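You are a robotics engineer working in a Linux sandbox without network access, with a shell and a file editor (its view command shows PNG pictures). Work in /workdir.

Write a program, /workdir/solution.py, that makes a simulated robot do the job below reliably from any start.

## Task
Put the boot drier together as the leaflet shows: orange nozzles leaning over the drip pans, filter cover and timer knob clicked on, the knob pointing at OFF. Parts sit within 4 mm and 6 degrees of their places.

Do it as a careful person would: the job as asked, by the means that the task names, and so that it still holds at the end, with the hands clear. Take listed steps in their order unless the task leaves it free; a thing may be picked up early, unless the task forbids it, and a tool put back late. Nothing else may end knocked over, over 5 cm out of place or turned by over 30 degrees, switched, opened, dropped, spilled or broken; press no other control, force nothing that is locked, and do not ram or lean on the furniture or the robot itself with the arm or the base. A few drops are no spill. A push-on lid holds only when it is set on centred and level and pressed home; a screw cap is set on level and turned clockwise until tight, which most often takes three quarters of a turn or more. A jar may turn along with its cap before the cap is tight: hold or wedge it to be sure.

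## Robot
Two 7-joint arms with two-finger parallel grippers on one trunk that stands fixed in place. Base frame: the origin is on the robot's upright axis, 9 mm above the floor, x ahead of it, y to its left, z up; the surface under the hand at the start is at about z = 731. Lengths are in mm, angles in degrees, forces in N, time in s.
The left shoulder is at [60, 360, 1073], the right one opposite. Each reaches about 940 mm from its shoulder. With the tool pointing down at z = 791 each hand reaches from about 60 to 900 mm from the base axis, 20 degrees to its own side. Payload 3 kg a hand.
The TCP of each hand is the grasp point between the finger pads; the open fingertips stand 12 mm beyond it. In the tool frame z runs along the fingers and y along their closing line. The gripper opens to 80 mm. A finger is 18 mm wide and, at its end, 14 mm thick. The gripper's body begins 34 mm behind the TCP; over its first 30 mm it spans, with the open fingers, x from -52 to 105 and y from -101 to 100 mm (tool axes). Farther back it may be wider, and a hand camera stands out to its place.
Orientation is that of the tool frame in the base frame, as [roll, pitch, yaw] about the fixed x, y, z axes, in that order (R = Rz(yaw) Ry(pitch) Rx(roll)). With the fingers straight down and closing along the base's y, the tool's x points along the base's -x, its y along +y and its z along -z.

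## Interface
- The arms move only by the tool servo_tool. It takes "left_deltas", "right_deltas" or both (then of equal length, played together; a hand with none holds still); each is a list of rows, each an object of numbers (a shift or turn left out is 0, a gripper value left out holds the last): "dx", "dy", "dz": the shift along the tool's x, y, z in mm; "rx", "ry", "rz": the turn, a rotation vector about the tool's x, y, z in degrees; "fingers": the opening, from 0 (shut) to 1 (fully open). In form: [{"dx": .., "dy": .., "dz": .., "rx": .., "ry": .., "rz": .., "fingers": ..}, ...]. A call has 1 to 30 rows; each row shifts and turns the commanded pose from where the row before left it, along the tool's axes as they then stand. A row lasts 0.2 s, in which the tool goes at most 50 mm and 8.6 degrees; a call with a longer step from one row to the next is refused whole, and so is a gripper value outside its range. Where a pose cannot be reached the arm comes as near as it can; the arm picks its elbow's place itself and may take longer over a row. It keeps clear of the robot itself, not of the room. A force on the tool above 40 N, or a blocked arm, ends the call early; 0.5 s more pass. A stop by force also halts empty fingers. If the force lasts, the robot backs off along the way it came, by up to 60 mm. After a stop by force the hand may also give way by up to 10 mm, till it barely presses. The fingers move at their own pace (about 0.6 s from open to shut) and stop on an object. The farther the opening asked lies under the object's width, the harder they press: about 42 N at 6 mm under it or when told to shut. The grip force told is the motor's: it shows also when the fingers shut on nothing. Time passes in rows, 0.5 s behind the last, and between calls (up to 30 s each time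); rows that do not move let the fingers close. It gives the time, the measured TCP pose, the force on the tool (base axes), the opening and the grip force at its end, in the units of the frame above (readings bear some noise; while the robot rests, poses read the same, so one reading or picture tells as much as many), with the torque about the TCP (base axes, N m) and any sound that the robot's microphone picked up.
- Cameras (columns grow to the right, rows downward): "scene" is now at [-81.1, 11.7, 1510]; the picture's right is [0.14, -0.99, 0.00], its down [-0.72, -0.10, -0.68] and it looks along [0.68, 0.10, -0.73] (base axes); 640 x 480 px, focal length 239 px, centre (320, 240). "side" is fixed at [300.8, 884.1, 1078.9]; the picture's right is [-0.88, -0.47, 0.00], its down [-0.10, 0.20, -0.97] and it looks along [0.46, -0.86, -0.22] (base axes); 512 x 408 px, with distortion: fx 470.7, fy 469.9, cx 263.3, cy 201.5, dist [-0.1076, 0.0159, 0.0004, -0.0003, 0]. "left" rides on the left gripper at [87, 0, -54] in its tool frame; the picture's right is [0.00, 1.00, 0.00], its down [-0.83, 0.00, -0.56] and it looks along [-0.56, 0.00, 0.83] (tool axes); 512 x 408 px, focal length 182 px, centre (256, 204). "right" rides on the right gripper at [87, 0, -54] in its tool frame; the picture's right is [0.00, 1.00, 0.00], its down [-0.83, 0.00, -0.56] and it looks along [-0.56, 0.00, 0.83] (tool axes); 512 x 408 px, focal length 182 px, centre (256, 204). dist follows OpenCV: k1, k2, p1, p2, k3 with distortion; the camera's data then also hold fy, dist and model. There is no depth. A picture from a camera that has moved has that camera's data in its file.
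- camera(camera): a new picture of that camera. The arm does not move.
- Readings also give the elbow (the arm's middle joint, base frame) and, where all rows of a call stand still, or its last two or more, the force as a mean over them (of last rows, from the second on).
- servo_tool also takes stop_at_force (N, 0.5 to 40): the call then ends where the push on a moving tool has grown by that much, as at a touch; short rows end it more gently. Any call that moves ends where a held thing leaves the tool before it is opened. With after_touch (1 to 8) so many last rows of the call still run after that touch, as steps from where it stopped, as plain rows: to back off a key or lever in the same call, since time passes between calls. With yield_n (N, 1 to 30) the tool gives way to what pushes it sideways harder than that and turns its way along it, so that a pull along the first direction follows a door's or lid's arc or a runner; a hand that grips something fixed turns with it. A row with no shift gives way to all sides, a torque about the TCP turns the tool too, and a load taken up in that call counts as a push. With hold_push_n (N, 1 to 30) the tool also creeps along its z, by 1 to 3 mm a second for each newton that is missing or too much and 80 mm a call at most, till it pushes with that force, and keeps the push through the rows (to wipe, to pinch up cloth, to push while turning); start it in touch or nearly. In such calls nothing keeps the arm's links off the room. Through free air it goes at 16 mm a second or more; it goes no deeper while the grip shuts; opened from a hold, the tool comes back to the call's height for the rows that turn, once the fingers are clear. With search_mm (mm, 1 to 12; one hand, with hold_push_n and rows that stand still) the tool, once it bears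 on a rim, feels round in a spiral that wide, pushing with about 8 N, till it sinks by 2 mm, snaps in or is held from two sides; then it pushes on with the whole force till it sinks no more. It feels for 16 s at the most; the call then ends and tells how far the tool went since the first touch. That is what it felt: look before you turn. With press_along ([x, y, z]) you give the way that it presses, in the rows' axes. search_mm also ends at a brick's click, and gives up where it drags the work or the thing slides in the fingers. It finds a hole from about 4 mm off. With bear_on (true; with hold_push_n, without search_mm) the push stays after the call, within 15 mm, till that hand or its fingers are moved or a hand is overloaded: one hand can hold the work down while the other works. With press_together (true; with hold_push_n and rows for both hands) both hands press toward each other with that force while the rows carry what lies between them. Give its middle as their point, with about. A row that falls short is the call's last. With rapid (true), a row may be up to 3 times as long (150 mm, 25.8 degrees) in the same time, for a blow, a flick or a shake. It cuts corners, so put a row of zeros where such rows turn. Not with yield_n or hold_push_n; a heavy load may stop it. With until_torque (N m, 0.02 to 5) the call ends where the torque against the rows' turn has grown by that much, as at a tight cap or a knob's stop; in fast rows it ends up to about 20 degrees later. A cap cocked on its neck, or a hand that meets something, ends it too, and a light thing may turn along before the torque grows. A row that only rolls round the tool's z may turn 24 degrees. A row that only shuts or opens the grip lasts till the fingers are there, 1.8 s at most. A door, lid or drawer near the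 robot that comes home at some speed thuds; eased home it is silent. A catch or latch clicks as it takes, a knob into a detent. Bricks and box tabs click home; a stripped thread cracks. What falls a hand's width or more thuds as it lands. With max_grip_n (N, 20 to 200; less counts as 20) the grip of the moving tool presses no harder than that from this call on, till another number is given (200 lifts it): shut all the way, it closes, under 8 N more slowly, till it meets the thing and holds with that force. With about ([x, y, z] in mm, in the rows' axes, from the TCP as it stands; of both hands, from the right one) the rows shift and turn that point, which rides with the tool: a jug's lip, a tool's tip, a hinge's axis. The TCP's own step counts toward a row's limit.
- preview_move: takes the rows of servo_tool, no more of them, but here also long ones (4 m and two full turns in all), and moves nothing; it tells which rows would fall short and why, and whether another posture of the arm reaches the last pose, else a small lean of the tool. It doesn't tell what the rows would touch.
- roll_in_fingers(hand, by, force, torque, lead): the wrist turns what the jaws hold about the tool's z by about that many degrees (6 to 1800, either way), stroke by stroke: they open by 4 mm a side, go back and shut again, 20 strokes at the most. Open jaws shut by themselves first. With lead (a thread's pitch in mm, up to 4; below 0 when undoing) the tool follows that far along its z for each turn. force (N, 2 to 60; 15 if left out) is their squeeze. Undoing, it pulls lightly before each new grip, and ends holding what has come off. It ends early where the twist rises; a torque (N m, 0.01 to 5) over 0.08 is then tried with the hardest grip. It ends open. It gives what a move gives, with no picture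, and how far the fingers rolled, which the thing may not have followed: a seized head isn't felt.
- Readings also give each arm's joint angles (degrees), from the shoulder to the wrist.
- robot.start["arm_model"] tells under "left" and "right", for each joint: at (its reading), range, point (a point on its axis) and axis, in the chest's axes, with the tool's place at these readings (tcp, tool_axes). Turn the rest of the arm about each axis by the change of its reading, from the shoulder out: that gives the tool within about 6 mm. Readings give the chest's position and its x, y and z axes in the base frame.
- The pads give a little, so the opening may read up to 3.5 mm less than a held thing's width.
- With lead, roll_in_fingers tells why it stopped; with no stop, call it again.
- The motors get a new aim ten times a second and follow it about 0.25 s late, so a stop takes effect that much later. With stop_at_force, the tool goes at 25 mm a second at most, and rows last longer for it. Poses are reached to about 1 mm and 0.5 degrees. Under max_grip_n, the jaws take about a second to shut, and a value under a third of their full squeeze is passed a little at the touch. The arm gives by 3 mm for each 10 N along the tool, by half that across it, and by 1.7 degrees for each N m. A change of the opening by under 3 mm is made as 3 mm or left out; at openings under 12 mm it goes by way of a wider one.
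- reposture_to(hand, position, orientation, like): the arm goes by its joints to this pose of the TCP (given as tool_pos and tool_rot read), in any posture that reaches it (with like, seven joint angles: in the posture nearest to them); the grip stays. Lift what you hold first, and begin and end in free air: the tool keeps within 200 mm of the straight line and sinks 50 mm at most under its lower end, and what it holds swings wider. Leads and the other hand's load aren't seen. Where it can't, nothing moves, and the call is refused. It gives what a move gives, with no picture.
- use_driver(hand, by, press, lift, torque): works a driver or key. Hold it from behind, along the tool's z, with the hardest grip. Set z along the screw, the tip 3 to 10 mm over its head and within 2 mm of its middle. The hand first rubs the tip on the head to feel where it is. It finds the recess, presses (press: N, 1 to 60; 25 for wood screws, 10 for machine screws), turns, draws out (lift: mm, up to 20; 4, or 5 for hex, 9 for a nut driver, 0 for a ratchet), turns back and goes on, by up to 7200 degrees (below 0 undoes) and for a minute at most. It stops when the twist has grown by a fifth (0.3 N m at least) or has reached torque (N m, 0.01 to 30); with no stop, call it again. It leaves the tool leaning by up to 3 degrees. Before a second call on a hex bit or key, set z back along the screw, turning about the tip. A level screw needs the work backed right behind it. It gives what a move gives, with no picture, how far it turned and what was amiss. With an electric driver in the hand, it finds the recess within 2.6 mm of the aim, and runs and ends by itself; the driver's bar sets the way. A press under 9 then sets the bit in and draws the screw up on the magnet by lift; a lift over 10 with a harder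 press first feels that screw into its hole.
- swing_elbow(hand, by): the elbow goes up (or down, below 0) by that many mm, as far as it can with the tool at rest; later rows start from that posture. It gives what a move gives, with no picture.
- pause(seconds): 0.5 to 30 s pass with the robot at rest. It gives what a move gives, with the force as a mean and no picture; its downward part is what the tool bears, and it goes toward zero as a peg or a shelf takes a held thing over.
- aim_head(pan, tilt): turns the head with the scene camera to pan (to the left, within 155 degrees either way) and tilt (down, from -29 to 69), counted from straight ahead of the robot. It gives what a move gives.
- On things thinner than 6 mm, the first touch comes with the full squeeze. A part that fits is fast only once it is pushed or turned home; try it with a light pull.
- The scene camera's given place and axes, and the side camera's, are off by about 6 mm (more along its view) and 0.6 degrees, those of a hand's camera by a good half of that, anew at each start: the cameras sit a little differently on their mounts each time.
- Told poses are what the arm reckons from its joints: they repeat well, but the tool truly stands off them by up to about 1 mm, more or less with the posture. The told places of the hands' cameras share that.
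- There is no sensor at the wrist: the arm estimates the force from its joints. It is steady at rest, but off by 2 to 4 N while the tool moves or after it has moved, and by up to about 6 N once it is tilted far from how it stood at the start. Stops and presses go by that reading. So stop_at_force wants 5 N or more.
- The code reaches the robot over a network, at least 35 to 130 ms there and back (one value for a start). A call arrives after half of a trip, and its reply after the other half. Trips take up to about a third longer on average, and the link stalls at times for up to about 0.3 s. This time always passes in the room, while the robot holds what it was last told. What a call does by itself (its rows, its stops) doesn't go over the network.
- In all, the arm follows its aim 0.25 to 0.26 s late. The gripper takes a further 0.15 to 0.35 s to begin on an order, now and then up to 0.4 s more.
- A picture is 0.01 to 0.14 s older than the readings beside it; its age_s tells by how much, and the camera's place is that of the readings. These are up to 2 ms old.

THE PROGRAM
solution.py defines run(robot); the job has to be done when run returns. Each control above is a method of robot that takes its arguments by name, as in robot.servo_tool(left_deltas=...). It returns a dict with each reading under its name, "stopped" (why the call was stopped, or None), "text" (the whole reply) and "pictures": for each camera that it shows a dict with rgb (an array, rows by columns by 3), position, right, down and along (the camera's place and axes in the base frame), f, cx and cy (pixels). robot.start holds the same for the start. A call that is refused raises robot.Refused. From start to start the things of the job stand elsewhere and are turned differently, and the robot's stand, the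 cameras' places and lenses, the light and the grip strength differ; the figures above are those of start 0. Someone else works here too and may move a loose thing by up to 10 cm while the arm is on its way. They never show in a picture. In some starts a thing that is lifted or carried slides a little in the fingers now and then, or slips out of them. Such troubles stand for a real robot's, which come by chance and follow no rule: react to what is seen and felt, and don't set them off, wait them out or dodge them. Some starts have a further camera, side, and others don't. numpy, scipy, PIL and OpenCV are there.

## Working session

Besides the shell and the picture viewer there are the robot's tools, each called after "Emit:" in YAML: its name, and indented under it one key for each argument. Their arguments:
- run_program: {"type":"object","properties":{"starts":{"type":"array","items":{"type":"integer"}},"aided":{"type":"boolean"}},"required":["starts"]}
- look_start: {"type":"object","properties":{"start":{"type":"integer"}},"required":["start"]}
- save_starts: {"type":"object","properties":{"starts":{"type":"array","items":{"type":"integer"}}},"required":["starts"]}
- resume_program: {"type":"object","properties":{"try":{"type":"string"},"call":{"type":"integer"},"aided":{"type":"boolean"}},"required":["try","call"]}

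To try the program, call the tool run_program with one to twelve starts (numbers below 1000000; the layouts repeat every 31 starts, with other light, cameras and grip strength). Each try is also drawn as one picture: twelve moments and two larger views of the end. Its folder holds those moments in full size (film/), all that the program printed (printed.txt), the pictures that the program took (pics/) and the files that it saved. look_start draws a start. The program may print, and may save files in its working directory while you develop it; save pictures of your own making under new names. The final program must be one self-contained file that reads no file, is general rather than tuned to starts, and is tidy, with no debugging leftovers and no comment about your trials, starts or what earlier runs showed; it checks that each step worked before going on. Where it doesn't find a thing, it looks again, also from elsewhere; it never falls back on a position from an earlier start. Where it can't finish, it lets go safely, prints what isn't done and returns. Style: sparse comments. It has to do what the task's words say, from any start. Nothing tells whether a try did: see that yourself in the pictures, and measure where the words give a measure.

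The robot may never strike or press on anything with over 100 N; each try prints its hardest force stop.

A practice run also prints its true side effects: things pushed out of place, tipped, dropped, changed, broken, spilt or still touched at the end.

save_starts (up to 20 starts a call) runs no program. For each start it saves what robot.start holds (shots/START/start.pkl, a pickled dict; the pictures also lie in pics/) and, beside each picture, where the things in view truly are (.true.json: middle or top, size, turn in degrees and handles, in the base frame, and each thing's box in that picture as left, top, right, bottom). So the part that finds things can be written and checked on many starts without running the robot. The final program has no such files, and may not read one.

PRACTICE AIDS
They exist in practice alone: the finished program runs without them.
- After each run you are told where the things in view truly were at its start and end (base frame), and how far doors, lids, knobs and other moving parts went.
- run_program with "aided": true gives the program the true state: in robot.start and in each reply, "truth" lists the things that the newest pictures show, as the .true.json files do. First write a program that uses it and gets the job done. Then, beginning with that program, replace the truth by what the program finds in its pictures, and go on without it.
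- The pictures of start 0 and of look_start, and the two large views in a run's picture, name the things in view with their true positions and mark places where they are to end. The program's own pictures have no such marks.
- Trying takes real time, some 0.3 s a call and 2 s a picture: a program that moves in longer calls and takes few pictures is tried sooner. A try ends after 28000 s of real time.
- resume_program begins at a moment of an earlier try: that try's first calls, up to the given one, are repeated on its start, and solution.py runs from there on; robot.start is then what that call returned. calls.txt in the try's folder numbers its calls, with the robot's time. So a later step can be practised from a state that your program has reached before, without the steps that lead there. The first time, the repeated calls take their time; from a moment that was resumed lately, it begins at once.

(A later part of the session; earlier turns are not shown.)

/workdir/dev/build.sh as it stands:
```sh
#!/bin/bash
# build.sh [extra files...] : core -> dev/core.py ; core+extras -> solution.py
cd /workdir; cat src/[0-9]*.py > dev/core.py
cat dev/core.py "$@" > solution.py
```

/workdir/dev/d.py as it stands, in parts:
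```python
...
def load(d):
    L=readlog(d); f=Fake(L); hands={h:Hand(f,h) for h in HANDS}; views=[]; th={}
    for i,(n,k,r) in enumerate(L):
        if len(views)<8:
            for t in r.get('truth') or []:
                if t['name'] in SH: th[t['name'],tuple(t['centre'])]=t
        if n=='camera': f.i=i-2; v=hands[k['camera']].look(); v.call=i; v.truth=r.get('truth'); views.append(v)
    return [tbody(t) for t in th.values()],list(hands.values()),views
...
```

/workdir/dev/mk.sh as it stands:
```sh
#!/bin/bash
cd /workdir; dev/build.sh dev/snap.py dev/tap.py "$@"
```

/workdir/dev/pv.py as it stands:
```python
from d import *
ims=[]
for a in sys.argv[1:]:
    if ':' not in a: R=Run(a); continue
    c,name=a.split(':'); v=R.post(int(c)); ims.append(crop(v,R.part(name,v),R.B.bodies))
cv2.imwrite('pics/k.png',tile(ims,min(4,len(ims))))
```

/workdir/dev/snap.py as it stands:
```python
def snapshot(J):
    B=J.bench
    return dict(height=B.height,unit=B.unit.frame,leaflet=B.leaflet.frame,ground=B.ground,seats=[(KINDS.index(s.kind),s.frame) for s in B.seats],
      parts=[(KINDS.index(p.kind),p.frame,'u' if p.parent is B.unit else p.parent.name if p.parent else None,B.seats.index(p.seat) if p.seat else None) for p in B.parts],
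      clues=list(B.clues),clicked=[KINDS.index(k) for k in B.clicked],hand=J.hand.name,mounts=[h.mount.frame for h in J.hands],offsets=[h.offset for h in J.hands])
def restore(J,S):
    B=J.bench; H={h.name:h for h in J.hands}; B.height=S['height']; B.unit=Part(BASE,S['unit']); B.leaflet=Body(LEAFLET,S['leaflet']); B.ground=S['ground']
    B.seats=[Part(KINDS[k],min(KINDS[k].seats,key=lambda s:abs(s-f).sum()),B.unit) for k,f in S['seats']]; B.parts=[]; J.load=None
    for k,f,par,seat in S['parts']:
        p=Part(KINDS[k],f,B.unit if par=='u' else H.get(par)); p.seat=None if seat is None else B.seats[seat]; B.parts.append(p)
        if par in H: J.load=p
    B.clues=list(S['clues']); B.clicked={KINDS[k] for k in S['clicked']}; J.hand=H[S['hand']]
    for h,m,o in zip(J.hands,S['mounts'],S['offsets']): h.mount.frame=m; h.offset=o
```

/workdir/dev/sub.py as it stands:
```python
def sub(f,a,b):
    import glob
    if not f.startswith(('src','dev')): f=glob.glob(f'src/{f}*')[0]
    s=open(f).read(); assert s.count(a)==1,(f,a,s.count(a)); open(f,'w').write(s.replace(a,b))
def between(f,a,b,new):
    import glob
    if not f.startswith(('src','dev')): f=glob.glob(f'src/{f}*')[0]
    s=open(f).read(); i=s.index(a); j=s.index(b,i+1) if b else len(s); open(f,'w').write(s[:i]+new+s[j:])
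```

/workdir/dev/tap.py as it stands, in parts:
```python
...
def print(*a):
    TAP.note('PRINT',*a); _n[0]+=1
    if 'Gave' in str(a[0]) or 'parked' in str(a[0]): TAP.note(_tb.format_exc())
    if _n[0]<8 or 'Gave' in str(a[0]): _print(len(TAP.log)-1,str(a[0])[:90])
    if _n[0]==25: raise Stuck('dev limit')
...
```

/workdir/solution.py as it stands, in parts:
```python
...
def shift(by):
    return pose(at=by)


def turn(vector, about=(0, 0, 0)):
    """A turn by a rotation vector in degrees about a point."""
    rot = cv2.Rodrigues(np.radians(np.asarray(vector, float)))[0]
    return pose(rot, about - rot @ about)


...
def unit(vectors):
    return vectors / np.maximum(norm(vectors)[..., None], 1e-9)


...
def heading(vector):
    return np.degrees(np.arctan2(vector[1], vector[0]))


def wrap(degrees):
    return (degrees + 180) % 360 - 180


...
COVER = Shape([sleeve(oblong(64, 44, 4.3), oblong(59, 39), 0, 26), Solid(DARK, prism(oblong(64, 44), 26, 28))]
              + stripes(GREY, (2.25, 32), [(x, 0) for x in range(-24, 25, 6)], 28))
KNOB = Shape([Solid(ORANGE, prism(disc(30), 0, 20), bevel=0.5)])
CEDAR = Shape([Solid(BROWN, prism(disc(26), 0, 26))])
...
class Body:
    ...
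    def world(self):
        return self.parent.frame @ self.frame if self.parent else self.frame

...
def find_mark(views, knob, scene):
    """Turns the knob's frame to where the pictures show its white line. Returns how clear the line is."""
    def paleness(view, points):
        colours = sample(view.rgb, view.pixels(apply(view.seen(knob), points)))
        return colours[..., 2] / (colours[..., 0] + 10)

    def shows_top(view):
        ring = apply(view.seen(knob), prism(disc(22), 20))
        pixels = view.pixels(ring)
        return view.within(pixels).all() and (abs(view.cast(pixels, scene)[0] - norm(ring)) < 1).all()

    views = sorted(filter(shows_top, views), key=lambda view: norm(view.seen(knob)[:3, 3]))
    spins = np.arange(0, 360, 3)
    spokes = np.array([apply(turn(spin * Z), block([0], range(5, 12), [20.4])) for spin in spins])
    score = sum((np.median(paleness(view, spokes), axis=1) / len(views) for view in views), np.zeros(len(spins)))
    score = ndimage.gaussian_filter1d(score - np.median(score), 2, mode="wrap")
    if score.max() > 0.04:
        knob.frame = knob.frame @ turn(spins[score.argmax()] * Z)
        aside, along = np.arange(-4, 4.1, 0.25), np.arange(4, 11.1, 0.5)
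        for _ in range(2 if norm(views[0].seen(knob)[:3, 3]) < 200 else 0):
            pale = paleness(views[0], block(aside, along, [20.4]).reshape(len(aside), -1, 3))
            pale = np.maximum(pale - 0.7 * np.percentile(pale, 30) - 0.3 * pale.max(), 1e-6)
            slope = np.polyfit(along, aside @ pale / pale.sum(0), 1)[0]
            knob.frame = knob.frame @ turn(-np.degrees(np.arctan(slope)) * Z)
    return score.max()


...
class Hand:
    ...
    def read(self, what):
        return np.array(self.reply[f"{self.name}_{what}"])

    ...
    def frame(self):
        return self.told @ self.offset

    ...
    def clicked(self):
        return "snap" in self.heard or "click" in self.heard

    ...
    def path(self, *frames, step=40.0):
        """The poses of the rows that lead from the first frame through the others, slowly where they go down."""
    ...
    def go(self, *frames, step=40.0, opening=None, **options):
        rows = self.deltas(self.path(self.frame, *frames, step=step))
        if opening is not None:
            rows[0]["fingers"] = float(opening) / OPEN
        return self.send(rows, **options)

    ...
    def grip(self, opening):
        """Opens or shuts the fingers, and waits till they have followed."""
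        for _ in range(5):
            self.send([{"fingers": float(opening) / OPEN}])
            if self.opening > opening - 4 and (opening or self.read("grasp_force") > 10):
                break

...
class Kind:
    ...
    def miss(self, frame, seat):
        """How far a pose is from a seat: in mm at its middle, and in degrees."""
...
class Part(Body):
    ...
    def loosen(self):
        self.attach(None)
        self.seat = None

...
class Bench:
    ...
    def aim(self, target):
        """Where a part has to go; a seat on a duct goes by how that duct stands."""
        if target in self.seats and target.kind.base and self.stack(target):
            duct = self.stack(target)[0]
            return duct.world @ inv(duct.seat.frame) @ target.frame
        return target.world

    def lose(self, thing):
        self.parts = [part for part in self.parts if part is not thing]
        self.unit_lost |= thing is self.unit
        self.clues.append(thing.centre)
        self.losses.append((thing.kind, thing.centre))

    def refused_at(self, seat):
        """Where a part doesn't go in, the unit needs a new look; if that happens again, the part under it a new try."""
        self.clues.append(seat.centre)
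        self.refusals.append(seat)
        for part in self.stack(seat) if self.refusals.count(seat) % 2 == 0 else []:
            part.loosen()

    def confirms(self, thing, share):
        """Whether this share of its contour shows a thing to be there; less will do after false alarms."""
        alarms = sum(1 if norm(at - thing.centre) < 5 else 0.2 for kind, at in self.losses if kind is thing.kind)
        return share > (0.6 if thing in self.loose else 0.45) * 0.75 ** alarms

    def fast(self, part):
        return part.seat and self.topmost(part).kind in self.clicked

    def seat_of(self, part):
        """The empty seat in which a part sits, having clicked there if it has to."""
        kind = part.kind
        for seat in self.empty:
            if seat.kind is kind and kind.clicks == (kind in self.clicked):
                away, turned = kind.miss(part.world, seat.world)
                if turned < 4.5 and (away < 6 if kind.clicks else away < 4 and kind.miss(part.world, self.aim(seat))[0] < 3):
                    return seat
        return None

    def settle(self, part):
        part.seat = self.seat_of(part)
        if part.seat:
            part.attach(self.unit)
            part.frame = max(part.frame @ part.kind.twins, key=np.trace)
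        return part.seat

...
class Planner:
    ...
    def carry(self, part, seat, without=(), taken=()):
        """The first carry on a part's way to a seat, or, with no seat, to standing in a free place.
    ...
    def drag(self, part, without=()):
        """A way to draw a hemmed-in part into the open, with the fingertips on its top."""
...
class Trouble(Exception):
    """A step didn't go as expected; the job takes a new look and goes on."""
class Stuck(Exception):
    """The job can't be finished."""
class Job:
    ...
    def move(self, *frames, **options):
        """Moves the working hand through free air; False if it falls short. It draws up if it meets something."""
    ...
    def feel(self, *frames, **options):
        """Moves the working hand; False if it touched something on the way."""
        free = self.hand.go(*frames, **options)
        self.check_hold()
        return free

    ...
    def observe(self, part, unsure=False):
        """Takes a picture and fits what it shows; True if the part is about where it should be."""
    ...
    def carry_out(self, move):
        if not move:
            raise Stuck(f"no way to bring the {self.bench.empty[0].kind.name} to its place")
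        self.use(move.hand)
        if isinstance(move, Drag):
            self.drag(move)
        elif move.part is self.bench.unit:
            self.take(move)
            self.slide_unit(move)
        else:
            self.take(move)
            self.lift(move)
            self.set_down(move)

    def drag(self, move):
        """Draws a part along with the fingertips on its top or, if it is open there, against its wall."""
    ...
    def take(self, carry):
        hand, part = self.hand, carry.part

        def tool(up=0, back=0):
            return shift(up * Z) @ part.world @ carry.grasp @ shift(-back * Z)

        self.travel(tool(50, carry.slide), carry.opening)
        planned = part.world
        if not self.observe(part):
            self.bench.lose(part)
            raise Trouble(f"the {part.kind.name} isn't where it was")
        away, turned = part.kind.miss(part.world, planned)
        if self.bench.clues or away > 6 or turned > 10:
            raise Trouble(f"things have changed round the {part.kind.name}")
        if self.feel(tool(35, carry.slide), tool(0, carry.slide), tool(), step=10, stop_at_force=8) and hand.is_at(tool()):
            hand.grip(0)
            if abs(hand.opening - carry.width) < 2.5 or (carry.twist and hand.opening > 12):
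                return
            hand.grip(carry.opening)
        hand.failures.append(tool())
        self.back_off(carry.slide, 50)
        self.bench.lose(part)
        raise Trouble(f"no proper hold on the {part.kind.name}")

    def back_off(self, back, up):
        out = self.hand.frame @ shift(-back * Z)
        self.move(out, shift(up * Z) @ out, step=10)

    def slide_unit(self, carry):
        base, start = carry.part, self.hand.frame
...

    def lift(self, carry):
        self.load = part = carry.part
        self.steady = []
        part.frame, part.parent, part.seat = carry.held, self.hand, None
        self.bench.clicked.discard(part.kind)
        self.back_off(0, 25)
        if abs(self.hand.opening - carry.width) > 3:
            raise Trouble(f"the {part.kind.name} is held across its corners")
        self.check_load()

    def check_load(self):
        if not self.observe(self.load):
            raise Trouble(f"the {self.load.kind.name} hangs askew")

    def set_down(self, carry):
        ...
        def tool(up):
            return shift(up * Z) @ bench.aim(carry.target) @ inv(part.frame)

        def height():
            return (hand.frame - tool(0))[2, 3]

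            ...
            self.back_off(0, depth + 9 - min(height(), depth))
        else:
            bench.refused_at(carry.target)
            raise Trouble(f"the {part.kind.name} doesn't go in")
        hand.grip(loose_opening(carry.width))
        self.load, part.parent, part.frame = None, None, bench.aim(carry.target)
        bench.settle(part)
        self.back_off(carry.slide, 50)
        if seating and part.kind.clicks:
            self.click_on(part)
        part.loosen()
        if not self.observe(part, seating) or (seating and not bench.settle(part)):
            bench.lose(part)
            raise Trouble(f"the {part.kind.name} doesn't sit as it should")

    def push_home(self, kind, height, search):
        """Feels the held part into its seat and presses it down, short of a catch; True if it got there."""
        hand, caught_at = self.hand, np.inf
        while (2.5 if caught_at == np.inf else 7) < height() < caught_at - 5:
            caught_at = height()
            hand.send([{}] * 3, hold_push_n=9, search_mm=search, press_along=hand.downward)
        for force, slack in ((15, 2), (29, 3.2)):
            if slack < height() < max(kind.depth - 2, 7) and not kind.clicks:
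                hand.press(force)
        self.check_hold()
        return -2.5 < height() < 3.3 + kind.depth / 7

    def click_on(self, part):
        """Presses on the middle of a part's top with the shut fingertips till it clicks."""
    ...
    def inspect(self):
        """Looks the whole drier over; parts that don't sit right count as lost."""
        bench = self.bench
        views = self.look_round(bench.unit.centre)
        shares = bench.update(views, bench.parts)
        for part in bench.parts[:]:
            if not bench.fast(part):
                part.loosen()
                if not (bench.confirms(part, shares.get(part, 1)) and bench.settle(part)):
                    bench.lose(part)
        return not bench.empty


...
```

```bash
cd /workdir && python3 - <<'E'
import sys; sys.path.insert(0,'dev')
from sub import *
sub('70','''        if isinstance(move, Drag):
            self.drag(move)
        elif move.part is self.bench.unit:
            self.take(move)
            self.slide_unit(move)
        else:
            self.take(move)
            self.lift(move)
''','''        if isinstance(move, Drag):
            self.drag(move)
            return
        self.take(move)
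        if move.part is self.bench.unit:
            self.slide_unit(move)
        elif self.bench.on_spindle(move.part):
            self.turn_knob(move)
        else:
            self.lift(move)
''')
between('70','''    def lift(self, carry):''','''    def check_load''','''    def turn_knob(self, carry):
        knob = carry.part
        by = wrap(heading(self.bench.unit.frame[:3, 0]) - heading(knob.world[:3, 0]))
        steps = np.linspace(0, by, int(abs(by) / 10) + 2)[1:]
        self.feel(*[turn(step * Z, knob.centre) @ self.hand.frame for step in steps], stop_at_force=10)
        self.hand.grip(carry.opening)
        self.back_off(0, 50)
        self.check_placing(knob, True)

    def lift(self, carry):
        hand, part, start = self.hand, carry.part, self.hand.frame
        self.load, self.steady = part, []
        part.frame, part.parent, part.seat = carry.held, hand, None
        self.feel(shift(25 * Z) @ start, step=5, stop_at_force=9)
        if hand.read("ft_force")[2] < -8:
            hand.go(start, step=2)
            self.load = None
            self.bench.clicked |= {part.kind} if part.kind.clicks else set()
            self.leave(carry, f"the {part.kind.name} is stuck")
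        self.bench.clicked.discard(part.kind)
        if abs(hand.opening - carry.width) > 3:
            raise Trouble(f"the {part.kind.name} is held across its corners")
        self.check_load()

''')
sub('70','''                return
            hand.grip(carry.opening)
        hand.failures.append(tool())
        self.back_off(carry.slide, 50)
        self.bench.lose(part)
        raise Trouble(f"no proper hold on the {part.kind.name}")
''','''                return
        hand.failures.append(tool())
        self.leave(carry, f"no proper hold on the {part.kind.name}")

    def leave(self, carry, why):
        self.bench.lose(carry.part)
        self.hand.grip(carry.opening)
        self.back_off(carry.slide, 50)
        raise Trouble(why)
''')
between('70','''        if seating and part.kind.clicks:''','''    def push_home''','''        part.loosen()
        if seating and part.kind.clicks and self.observe(part, True):
            self.click_on(part)
        self.check_placing(part, seating)

    def check_placing(self, part, seating):
        if not self.observe(part, seating) or (seating and not self.bench.settle(part)):
            self.bench.lose(part)
            raise Trouble(f"the {part.kind.name} doesn't sit as it should")

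''')
sub('70','return -2.5 < height() < 3.3','return hand.clicked or -2.5 < height() < 3.3')
between('50','''    def seat_of(self, part):''','''    def settle''','''    def on_spindle(self, part):
        return part.shape is KNOB and part.kind in self.clicked and \\
            part.kind.miss(part.world, self.unit.frame @ part.kind.seats[0])[0] < 6

    def seat_of(self, part):
        """The empty seat in which a part sits, having clicked there if it has to."""
        kind = part.kind
        for seat in self.empty:
            if seat.kind is kind and kind.clicks == (kind in self.clicked):
                away, turned = kind.miss(part.world, seat.world)
                centred = away < 6 if kind.clicks else away < 4 and kind.miss(part.world, self.aim(seat))[0] < 3
                if centred and turned < {KNOB: 3.2, COVER: 10}.get(part.shape, 4.5):
                    return seat
        return None

''')
sub('70','''        for part in bench.parts[:]:
            if not bench.fast(part):''','''        for part in bench.parts[:]:
            if part.shape is KNOB:
                find_mark(views, part, bench.bodies)
            if not bench.fast(part) or part.kind.miss(part.frame, part.seat.frame)[1] > 7:''')
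E
cat > dev/x_knob.py <<'E'

_sd=Job.set_down
def _set_down(self,carry):
    if carry.part.shape is KNOB: carry.part.frame=carry.part.frame@turn(-14*Z)
    _sd(self,carry)
Job.set_down=_set_down
E
dev/mk.sh dev/x_knob.py; python3 -c "import ast;ast.parse(open('/workdir/solution.py').read())"
```

```text
(no output)
```

Emit:
run_program:
  starts: [313,326]
  aided: true

```text
start 313: the program ran to its end; ended at 890 s after 461 calls; force stops 0; side effects: none; picture: runs/030_start313/film.png
truly, at the start (base frame, mm): drier unit middle [674.0, 23.0, 770.0], turned -88.0 degrees; boot duct middle [673.0, 237.0, 782.0], turned -24.0 degrees; boot nozzle middle [765.0, 245.0, 780.0], turned -37.0 degrees; glove duct middle [876.0, 21.0, 762.0], turned 93.0 degrees; glove paddle middle [679.0, 389.0, 781.0], turned -94.0 degrees; drip pan middle [389.0, 215.0, 744.0], turned -91.0 degrees; boot duct middle [598.0, -367.0, 782.0], turned 41.0 degrees; boot nozzle middle [596.0, -227.0, 780.0], turned 56.0 degrees; glove duct middle [828.0, -289.0, 762.0], turned -56.0 degrees; glove paddle middle [490.0, -42.0, 781.0], turned 127.0 degrees; drip pan middle [542.0, -123.0, 744.0], turned 80.0 degrees; air filter middle [524.0, 59.0, 746.0], turned -65.0 degrees; cedar block middle [712.0, -186.0, 748.0], turned 125.0 degrees; filter cover middle [407.0, 87.0, 749.0], turned 149.0 degrees; timer knob middle [545.0, -301.0, 745.0], turned 39.0 degrees
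truly, at the end (base frame, mm): drier unit middle [674.0, 23.0, 770.0], turned -88.0 degrees; boot duct middle [718.0, 135.0, 835.0], turned 93.0 degrees; boot nozzle middle [705.0, 134.0, 910.0], turned -87.0 degrees; glove duct middle [730.0, -13.0, 815.0], turned 92.0 degrees; glove paddle middle [727.0, 64.0, 873.0], turned -88.0 degrees; drip pan middle [633.0, 126.0, 797.0], turned -88.0 degrees; boot duct middle [727.0, -85.0, 835.0], turned -88.0 degrees; boot nozzle middle [713.0, -86.0, 910.0], turned -88.0 degrees; glove duct middle [727.0, 64.0, 815.0], turned -88.0 degrees; glove paddle middle [730.0, -13.0, 873.0], turned -88.0 degrees; drip pan middle [640.0, -84.0, 797.0], turned -88.0 degrees; air filter middle [631.0, 51.0, 801.0], turned -88.0 degrees; cedar block middle [683.0, 24.0, 801.0], turned 23.0 degrees; filter cover middle [631.0, 52.0, 802.0], turned -88.0 degrees; timer knob middle [630.0, -19.0, 798.0], turned -84.0 degrees; splash guard middle [636.0, -909.0, 746.0], turned -88.0 degrees
60 the filter cover left the fingers
137 the timer knob doesn't sit as it should
161 the timer knob doesn't sit as it should
178 the cedar block isn't where it was

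start 326: the program ran to its end; ended at 834 s after 446 calls; force stops 0; side effects: none; picture: runs/030_start326/film.png
truly, at the start (base frame, mm): drier unit middle [752.0, 51.0, 768.0], turned -87.0 degrees; boot duct middle [407.0, 237.0, 780.0], turned -4.0 degrees; boot nozzle middle [906.0, 212.0, 778.0], turned -128.0 degrees; glove duct middle [487.0, 224.0, 760.0], turned -5.0 degrees; glove paddle middle [560.0, 425.0, 779.0], turned 31.0 degrees; drip pan middle [616.0, 269.0, 742.0], turned 31.0 degrees; boot duct middle [608.0, -143.0, 780.0], turned 17.0 degrees; boot nozzle middle [691.0, -313.0, 778.0], turned 31.0 degrees; glove duct middle [476.0, 9.0, 760.0], turned 133.0 degrees; glove paddle middle [780.0, -187.0, 779.0], turned 140.0 degrees; drip pan middle [428.0, -70.0, 742.0], turned 26.0 degrees; air filter middle [588.0, 119.0, 744.0], turned -7.0 degrees; cedar block middle [472.0, 84.0, 746.0], turned -51.0 degrees; filter cover middle [610.0, 40.0, 747.0], turned 54.0 degrees; timer knob middle [487.0, -217.0, 743.0], turned -99.0 degrees
truly, at the end (base frame, mm): drier unit middle [751.0, 50.0, 768.0], turned -87.0 degrees; boot duct middle [794.0, 163.0, 833.0], turned 93.0 degrees; boot nozzle middle [780.0, 162.0, 908.0], turned -86.0 degrees; glove duct middle [804.0, 91.0, 813.0], turned 93.0 degrees; glove paddle middle [804.0, 91.0, 871.0], turned 93.0 degrees; drip pan middle [719.0, -57.0, 795.0], turned 93.0 degrees; boot duct middle [805.0, -57.0, 833.0], turned -87.0 degrees; boot nozzle middle [792.0, -57.0, 908.0], turned -87.0 degrees; glove duct middle [807.0, 15.0, 813.0], turned -88.0 degrees; glove paddle middle [808.0, 15.0, 871.0], turned 92.0 degrees; drip pan middle [709.0, 153.0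, 795.0], turned 93.0 degrees; air filter middle [708.0, 78.0, 799.0], turned -87.0 degrees; cedar block middle [759.0, 51.0, 799.0], turned 17.0 degrees; filter cover middle [708.0, 78.0, 800.0], turned 93.0 degrees; timer knob middle [707.0, 8.0, 796.0], turned -82.0 degrees; splash guard middle [673.0, -877.0, 744.0], turned -86.0 degrees
119 the timer knob doesn't sit as it should
146 the timer knob doesn't sit as it should
```

```bash
cd /workdir && for s in 313 326; do grep "mark\|settle kn\|CARRY timer" runs/030_start$s/log.txt | cut -c1-100; done; python3 - <<'E'
import pickle,numpy as np
for d,a,b in (('313',152,161),('326',135,146)):
  L=pickle.load(open('/workdir/runs/030_start%s/log.pkl'%d,'rb'))
  for i in range(a,b):
    n,k,r=L[i]; T={t['name']:t for t in r.get('truth') or []}
    h='left' if 'left_deltas' in k else 'right'
    if n=='servo_tool': print(i,r[h+'_tool_pos'],r[h+'_tool_rot'][2],np.round(r[h+'_ft_force']),r[h+'_width'],[(*map(int,T[x]['centre']),int(T[x]['yaw'])) for x in ('timer knob',) if x in T])
E
export OMP_NUM_THREADS=1; python3 dev/pv.py 030_326 146:knob 028_313 91:knob 98:knob 112:knob
```

```text
28    mark 0.44 -177.0 yaw 38.5 [39.0]
104 CARRY timer knob right cost 27 w 30 42.0 at [ 544. -301.  744.] lean 0 0 seat [-0. -0. 20.]
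110    mark 0.47 -5.1 yaw 40.1 [39.0]
125    settle kn 0.0 0.0 False
128    mark 0.45 13.2 yaw -74.8 [-75.0]
137    mark 0.43 0.5 yaw -74.1 [-75.0]
137    settle kn 1.4 13.5 False
151    mark 0.35 15.0 yaw -72.6 [-75.0]
151    settle kn 0.4 15.1 False
151 CARRY timer knob right cost 26 w 30 42.0 at [631. -19. 796.] lean 0 0 seat [ 0. -0. 17.]
154    mark 0.46 1.7 yaw -75.3 [-75.0]
161    mark 0.48 -8.8 yaw -83.9 [-84.0]
161    settle kn 1.0 3.8 False
175    mark 0.38 3.0 yaw -84.6 [-84.0]
175    settle kn 0.4 3.1 True
459    mark 0.31 0.0 yaw -84.9 [-84.0]
28    mark 0.29 45.0 yaw -104.0 [-99.0]
85 CARRY timer knob right cost 25 w 30 42.0 at [ 487. -217.  741.] lean 0 0 seat [ 0. -0. 17.]
91    mark 0.37 9.0 yaw -98.5 [-99.0]
105    settle kn 0.0 0.0 False
109    mark 0.40 13.8 yaw -73.1 [-74.0]
119    mark 0.42 0.2 yaw -72.7 [-74.0]
119    settle kn 1.8 14.4 False
133    mark 0.32 12.0 yaw -75.0 [-74.0]
133    settle kn 0.5 12.1 False
133 CARRY timer knob left cost 26 w 30 42.0 at [708.   8. 793.] lean 0 0 seat [-0.  0. 17.]
139    mark 0.44 0.9 yaw -73.7 [-74.0]
146    mark 0.45 -9.6 yaw -83.2 [-82.0]
146    settle kn 1.2 3.9 False
160    mark 0.33 3.0 yaw -84.0 [-82.0]
160    settle kn 0.7 3.0 True
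444    mark 0.33 3.0 yaw -81.5 [-82.0]
152 [629.5, -19.3, 853.3] -106.8 [-0. -1. -0.] 42.0 [(630, -18, 798, -75)]
155 [630.7, -18.5, 803.7] -105.3 [ 1. -0.  0.] 42.0 [(630, -18, 798, -75)]
156 [630.4, -18.4, 803.8] -105.2 [ 1.  0. -0.] 29.4 [(630, -18, 798, -75)]
157 [630.5, -18.3, 803.8] -117.6 [ 0. -0.  0.] 29.4 [(630, -18, 798, -84)]
158 [630.4, -18.3, 803.8] -117.6 [0. 0. 0.] 42.2 [(630, -18, 798, -84)]
159 [630.4, -18.7, 853.8] -117.6 [-1. -0. -2.] 42.2 [(630, -18, 798, -84)]
135 [521.9, -748.6, 1075.6] -179.6 [-0.  2. -1.] 80.0 [(708, 8, 796, -74)]
136 [707.7, 7.9, 1052.5] 75.7 [-0. -1.  1.] 42.1 [(708, 8, 796, -74)]
137 [708.5, 8.6, 849.8] 75.7 [-2. -1. -0.] 42.1 [(708, 8, 796, -74)]
140 [707.4, 7.1, 800.9] 76.2 [ 0. -1.  1.] 42.1 [(708, 8, 796, -74)]
141 [707.2, 7.2, 801.0] 76.3 [-2. -1.  1.] 29.2 [(708, 8, 796, -74)]
142 [707.1, 7.4, 801.0] 62.7 [-2. -0.  1.] 29.2 [(708, 8, 796, -82)]
143 [707.1, 7.4, 801.1] 62.7 [-1. -1.  1.] 42.1 [(708, 8, 796, -82)]
144 [707.8, 8.1, 850.7] 62.7 [-1. -1. -0.] 42.1 [(708, 8, 796, -82)]
```

View /workdir/pics/k.png

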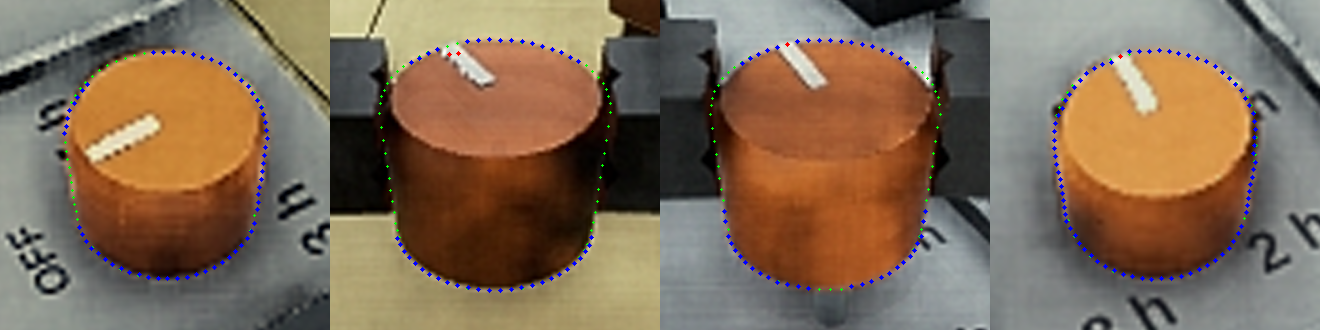

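```bash
cd /workdir && python3 - <<'E'
import sys; sys.path.insert(0,'dev')
from sub import *
between('70','''    def turn_knob(self, carry):''','''    def lift(''','''    def turn_knob(self, carry):
        """Turns the clicked-on knob to OFF, look by look, since it slips in the fingers."""
        hand, knob = self.hand, carry.part
        for _ in range(3):
            by = wrap(heading(self.bench.unit.frame[:3, 0]) - heading(knob.frame[:3, 0]))
            if abs(by) > 1:
                steps = np.linspace(0, by, int(abs(by) / 10) + 2)[1:]
                self.feel(*[turn(step * Z, knob.centre) @ hand.frame for step in steps], stop_at_force=10)
                knob.frame = knob.frame @ turn(by * Z)
                self.observe(knob)
        hand.grip(carry.opening)
        self.back_off(0, 50)
        self.check_placing(knob, True)

''')
between('70','''    def check_placing''','''    def push_home''','''    def check_placing(self, part, seating):
        bench = self.bench
        if not self.observe(part, seating) or (seating and not bench.settle(part) and not bench.on_spindle(part)):
            bench.lose(part)
            raise Trouble(f"the {part.kind.name} doesn't sit as it should")

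''')
sub('50','KNOB: 3.2','KNOB: 2.8')
sub('35','spins = np.arange(0, 360, 3)','spins = np.arange(360)')
sub('35','np.median(score), 2, mode','np.median(score), 6, mode')
E
cat >> dev/x_knob.py <<'E'
_co=Job.carry_out
def _carry_out(self,move):
    if move.part.shape is CEDAR and move.target in self.bench.seats: raise Stuck('enough')
    _co(self,move)
Job.carry_out=_carry_out
E
dev/mk.sh dev/x_knob.py; python3 -c "import ast;ast.parse(open('/workdir/solution.py').read())"
```

```text
(no output)
```

Emit:
run_program:
  starts: [326]
  aided: true

```text
start 326: the program ran to its end; ended at 314 s after 157 calls; force stops 0; side effects: none; picture: runs/031_start326/film.png
truly, at the start (base frame, mm): drier unit middle [752.0, 51.0, 768.0], turned -87.0 degrees; boot duct middle [407.0, 237.0, 780.0], turned -4.0 degrees; boot nozzle middle [906.0, 212.0, 778.0], turned -128.0 degrees; glove duct middle [487.0, 224.0, 760.0], turned -5.0 degrees; glove paddle middle [560.0, 425.0, 779.0], turned 31.0 degrees; drip pan middle [616.0, 269.0, 742.0], turned 31.0 degrees; boot duct middle [608.0, -143.0, 780.0], turned 17.0 degrees; boot nozzle middle [691.0, -313.0, 778.0], turned 31.0 degrees; glove duct middle [476.0, 9.0, 760.0], turned 133.0 degrees; glove paddle middle [780.0, -187.0, 779.0], turned 140.0 degrees; drip pan middle [428.0, -70.0, 742.0], turned 26.0 degrees; air filter middle [588.0, 119.0, 744.0], turned -7.0 degrees; cedar block middle [472.0, 84.0, 746.0], turned -51.0 degrees; filter cover middle [610.0, 40.0, 747.0], turned 54.0 degrees; timer knob middle [487.0, -217.0, 743.0], turned -99.0 degrees
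truly, at the end (base frame, mm): drier unit middle [750.0, 50.0, 768.0], turned -87.0 degrees; boot duct middle [407.0, 237.0, 780.0], turned -4.0 degrees; boot nozzle middle [906.0, 212.0, 778.0], turned -128.0 degrees; glove duct middle [487.0, 224.0, 760.0], turned -5.0 degrees; glove paddle middle [560.0, 425.0, 779.0], turned 31.0 degrees; drip pan middle [616.0, 269.0, 742.0], turned 31.0 degrees; boot duct middle [608.0, -143.0, 780.0], turned 17.0 degrees; boot nozzle middle [691.0, -313.0, 778.0], turned 31.0 degrees; glove duct middle [476.0, 9.0, 760.0], turned 133.0 degrees; glove paddle middle [780.0, -187.0, 779.0], turned 140.0 degrees; drip pan middle [428.0, -70.0, 742.0], turned 26.0 degrees; air filter middle [707.0, 77.0, 798.0], turned -87.0 degrees; cedar block middle [472.0, 84.0, 746.0], turned -51.0 degrees; filter cover middle [707.0, 77.0, 800.0], turned 93.0 degrees; timer knob middle [707.0, 7.0, 796.0], turned -88.0 degrees; splash guard middle [673.0, -877.0, 744.0], turned -86.0 degrees
92 the timer knob isn't where it was
155 Gave up: enough. Not in place:
```

```bash
cd /workdir && grep "mark\|settle kn\|CARRY timer" runs/031_start326/log.txt | cut -c1-100; dev/mk.sh
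```

```text
29    mark 0.29 66.0 yaw -103.3 [-99.0]
86 CARRY timer knob right cost 25 w 30 42.0 at [ 486. -217.  741.] lean 0 0 seat [ 0. -0. 17.]
105    mark 0.33 24.0 yaw -98.7 [-99.0]
105 CARRY timer knob right cost 25 w 30 42.0 at [ 463. -151.  741.] lean 0 0 seat [ 0. -0. 17.]
108    mark 0.41 -0.6 yaw -99.3 [-99.0]
122    settle kn 0.0 0.0 False
125    mark 0.39 13.1 yaw -73.5 [-73.0]
134    mark 0.39 0.3 yaw -73.3 [-73.0]
134    settle kn 1.1 13.3 False
134 CARRY timer knob left cost 27 w 30 42.0 at [707.   7. 793.] lean 1 0 seat [-0.  0. 20.]
140    mark 0.47 -1.8 yaw -75.1 [-73.0]
145    mark 0.50 4.9 yaw -81.5 [-81.0]
148    mark 0.53 3.4 yaw -83.2 [-85.0]
151    mark 0.51 -1.7 yaw -88.5 [-88.0]
155    mark 0.44 0.0 yaw -88.5 [-88.0]
155    settle kn 1.8 1.9 True
```

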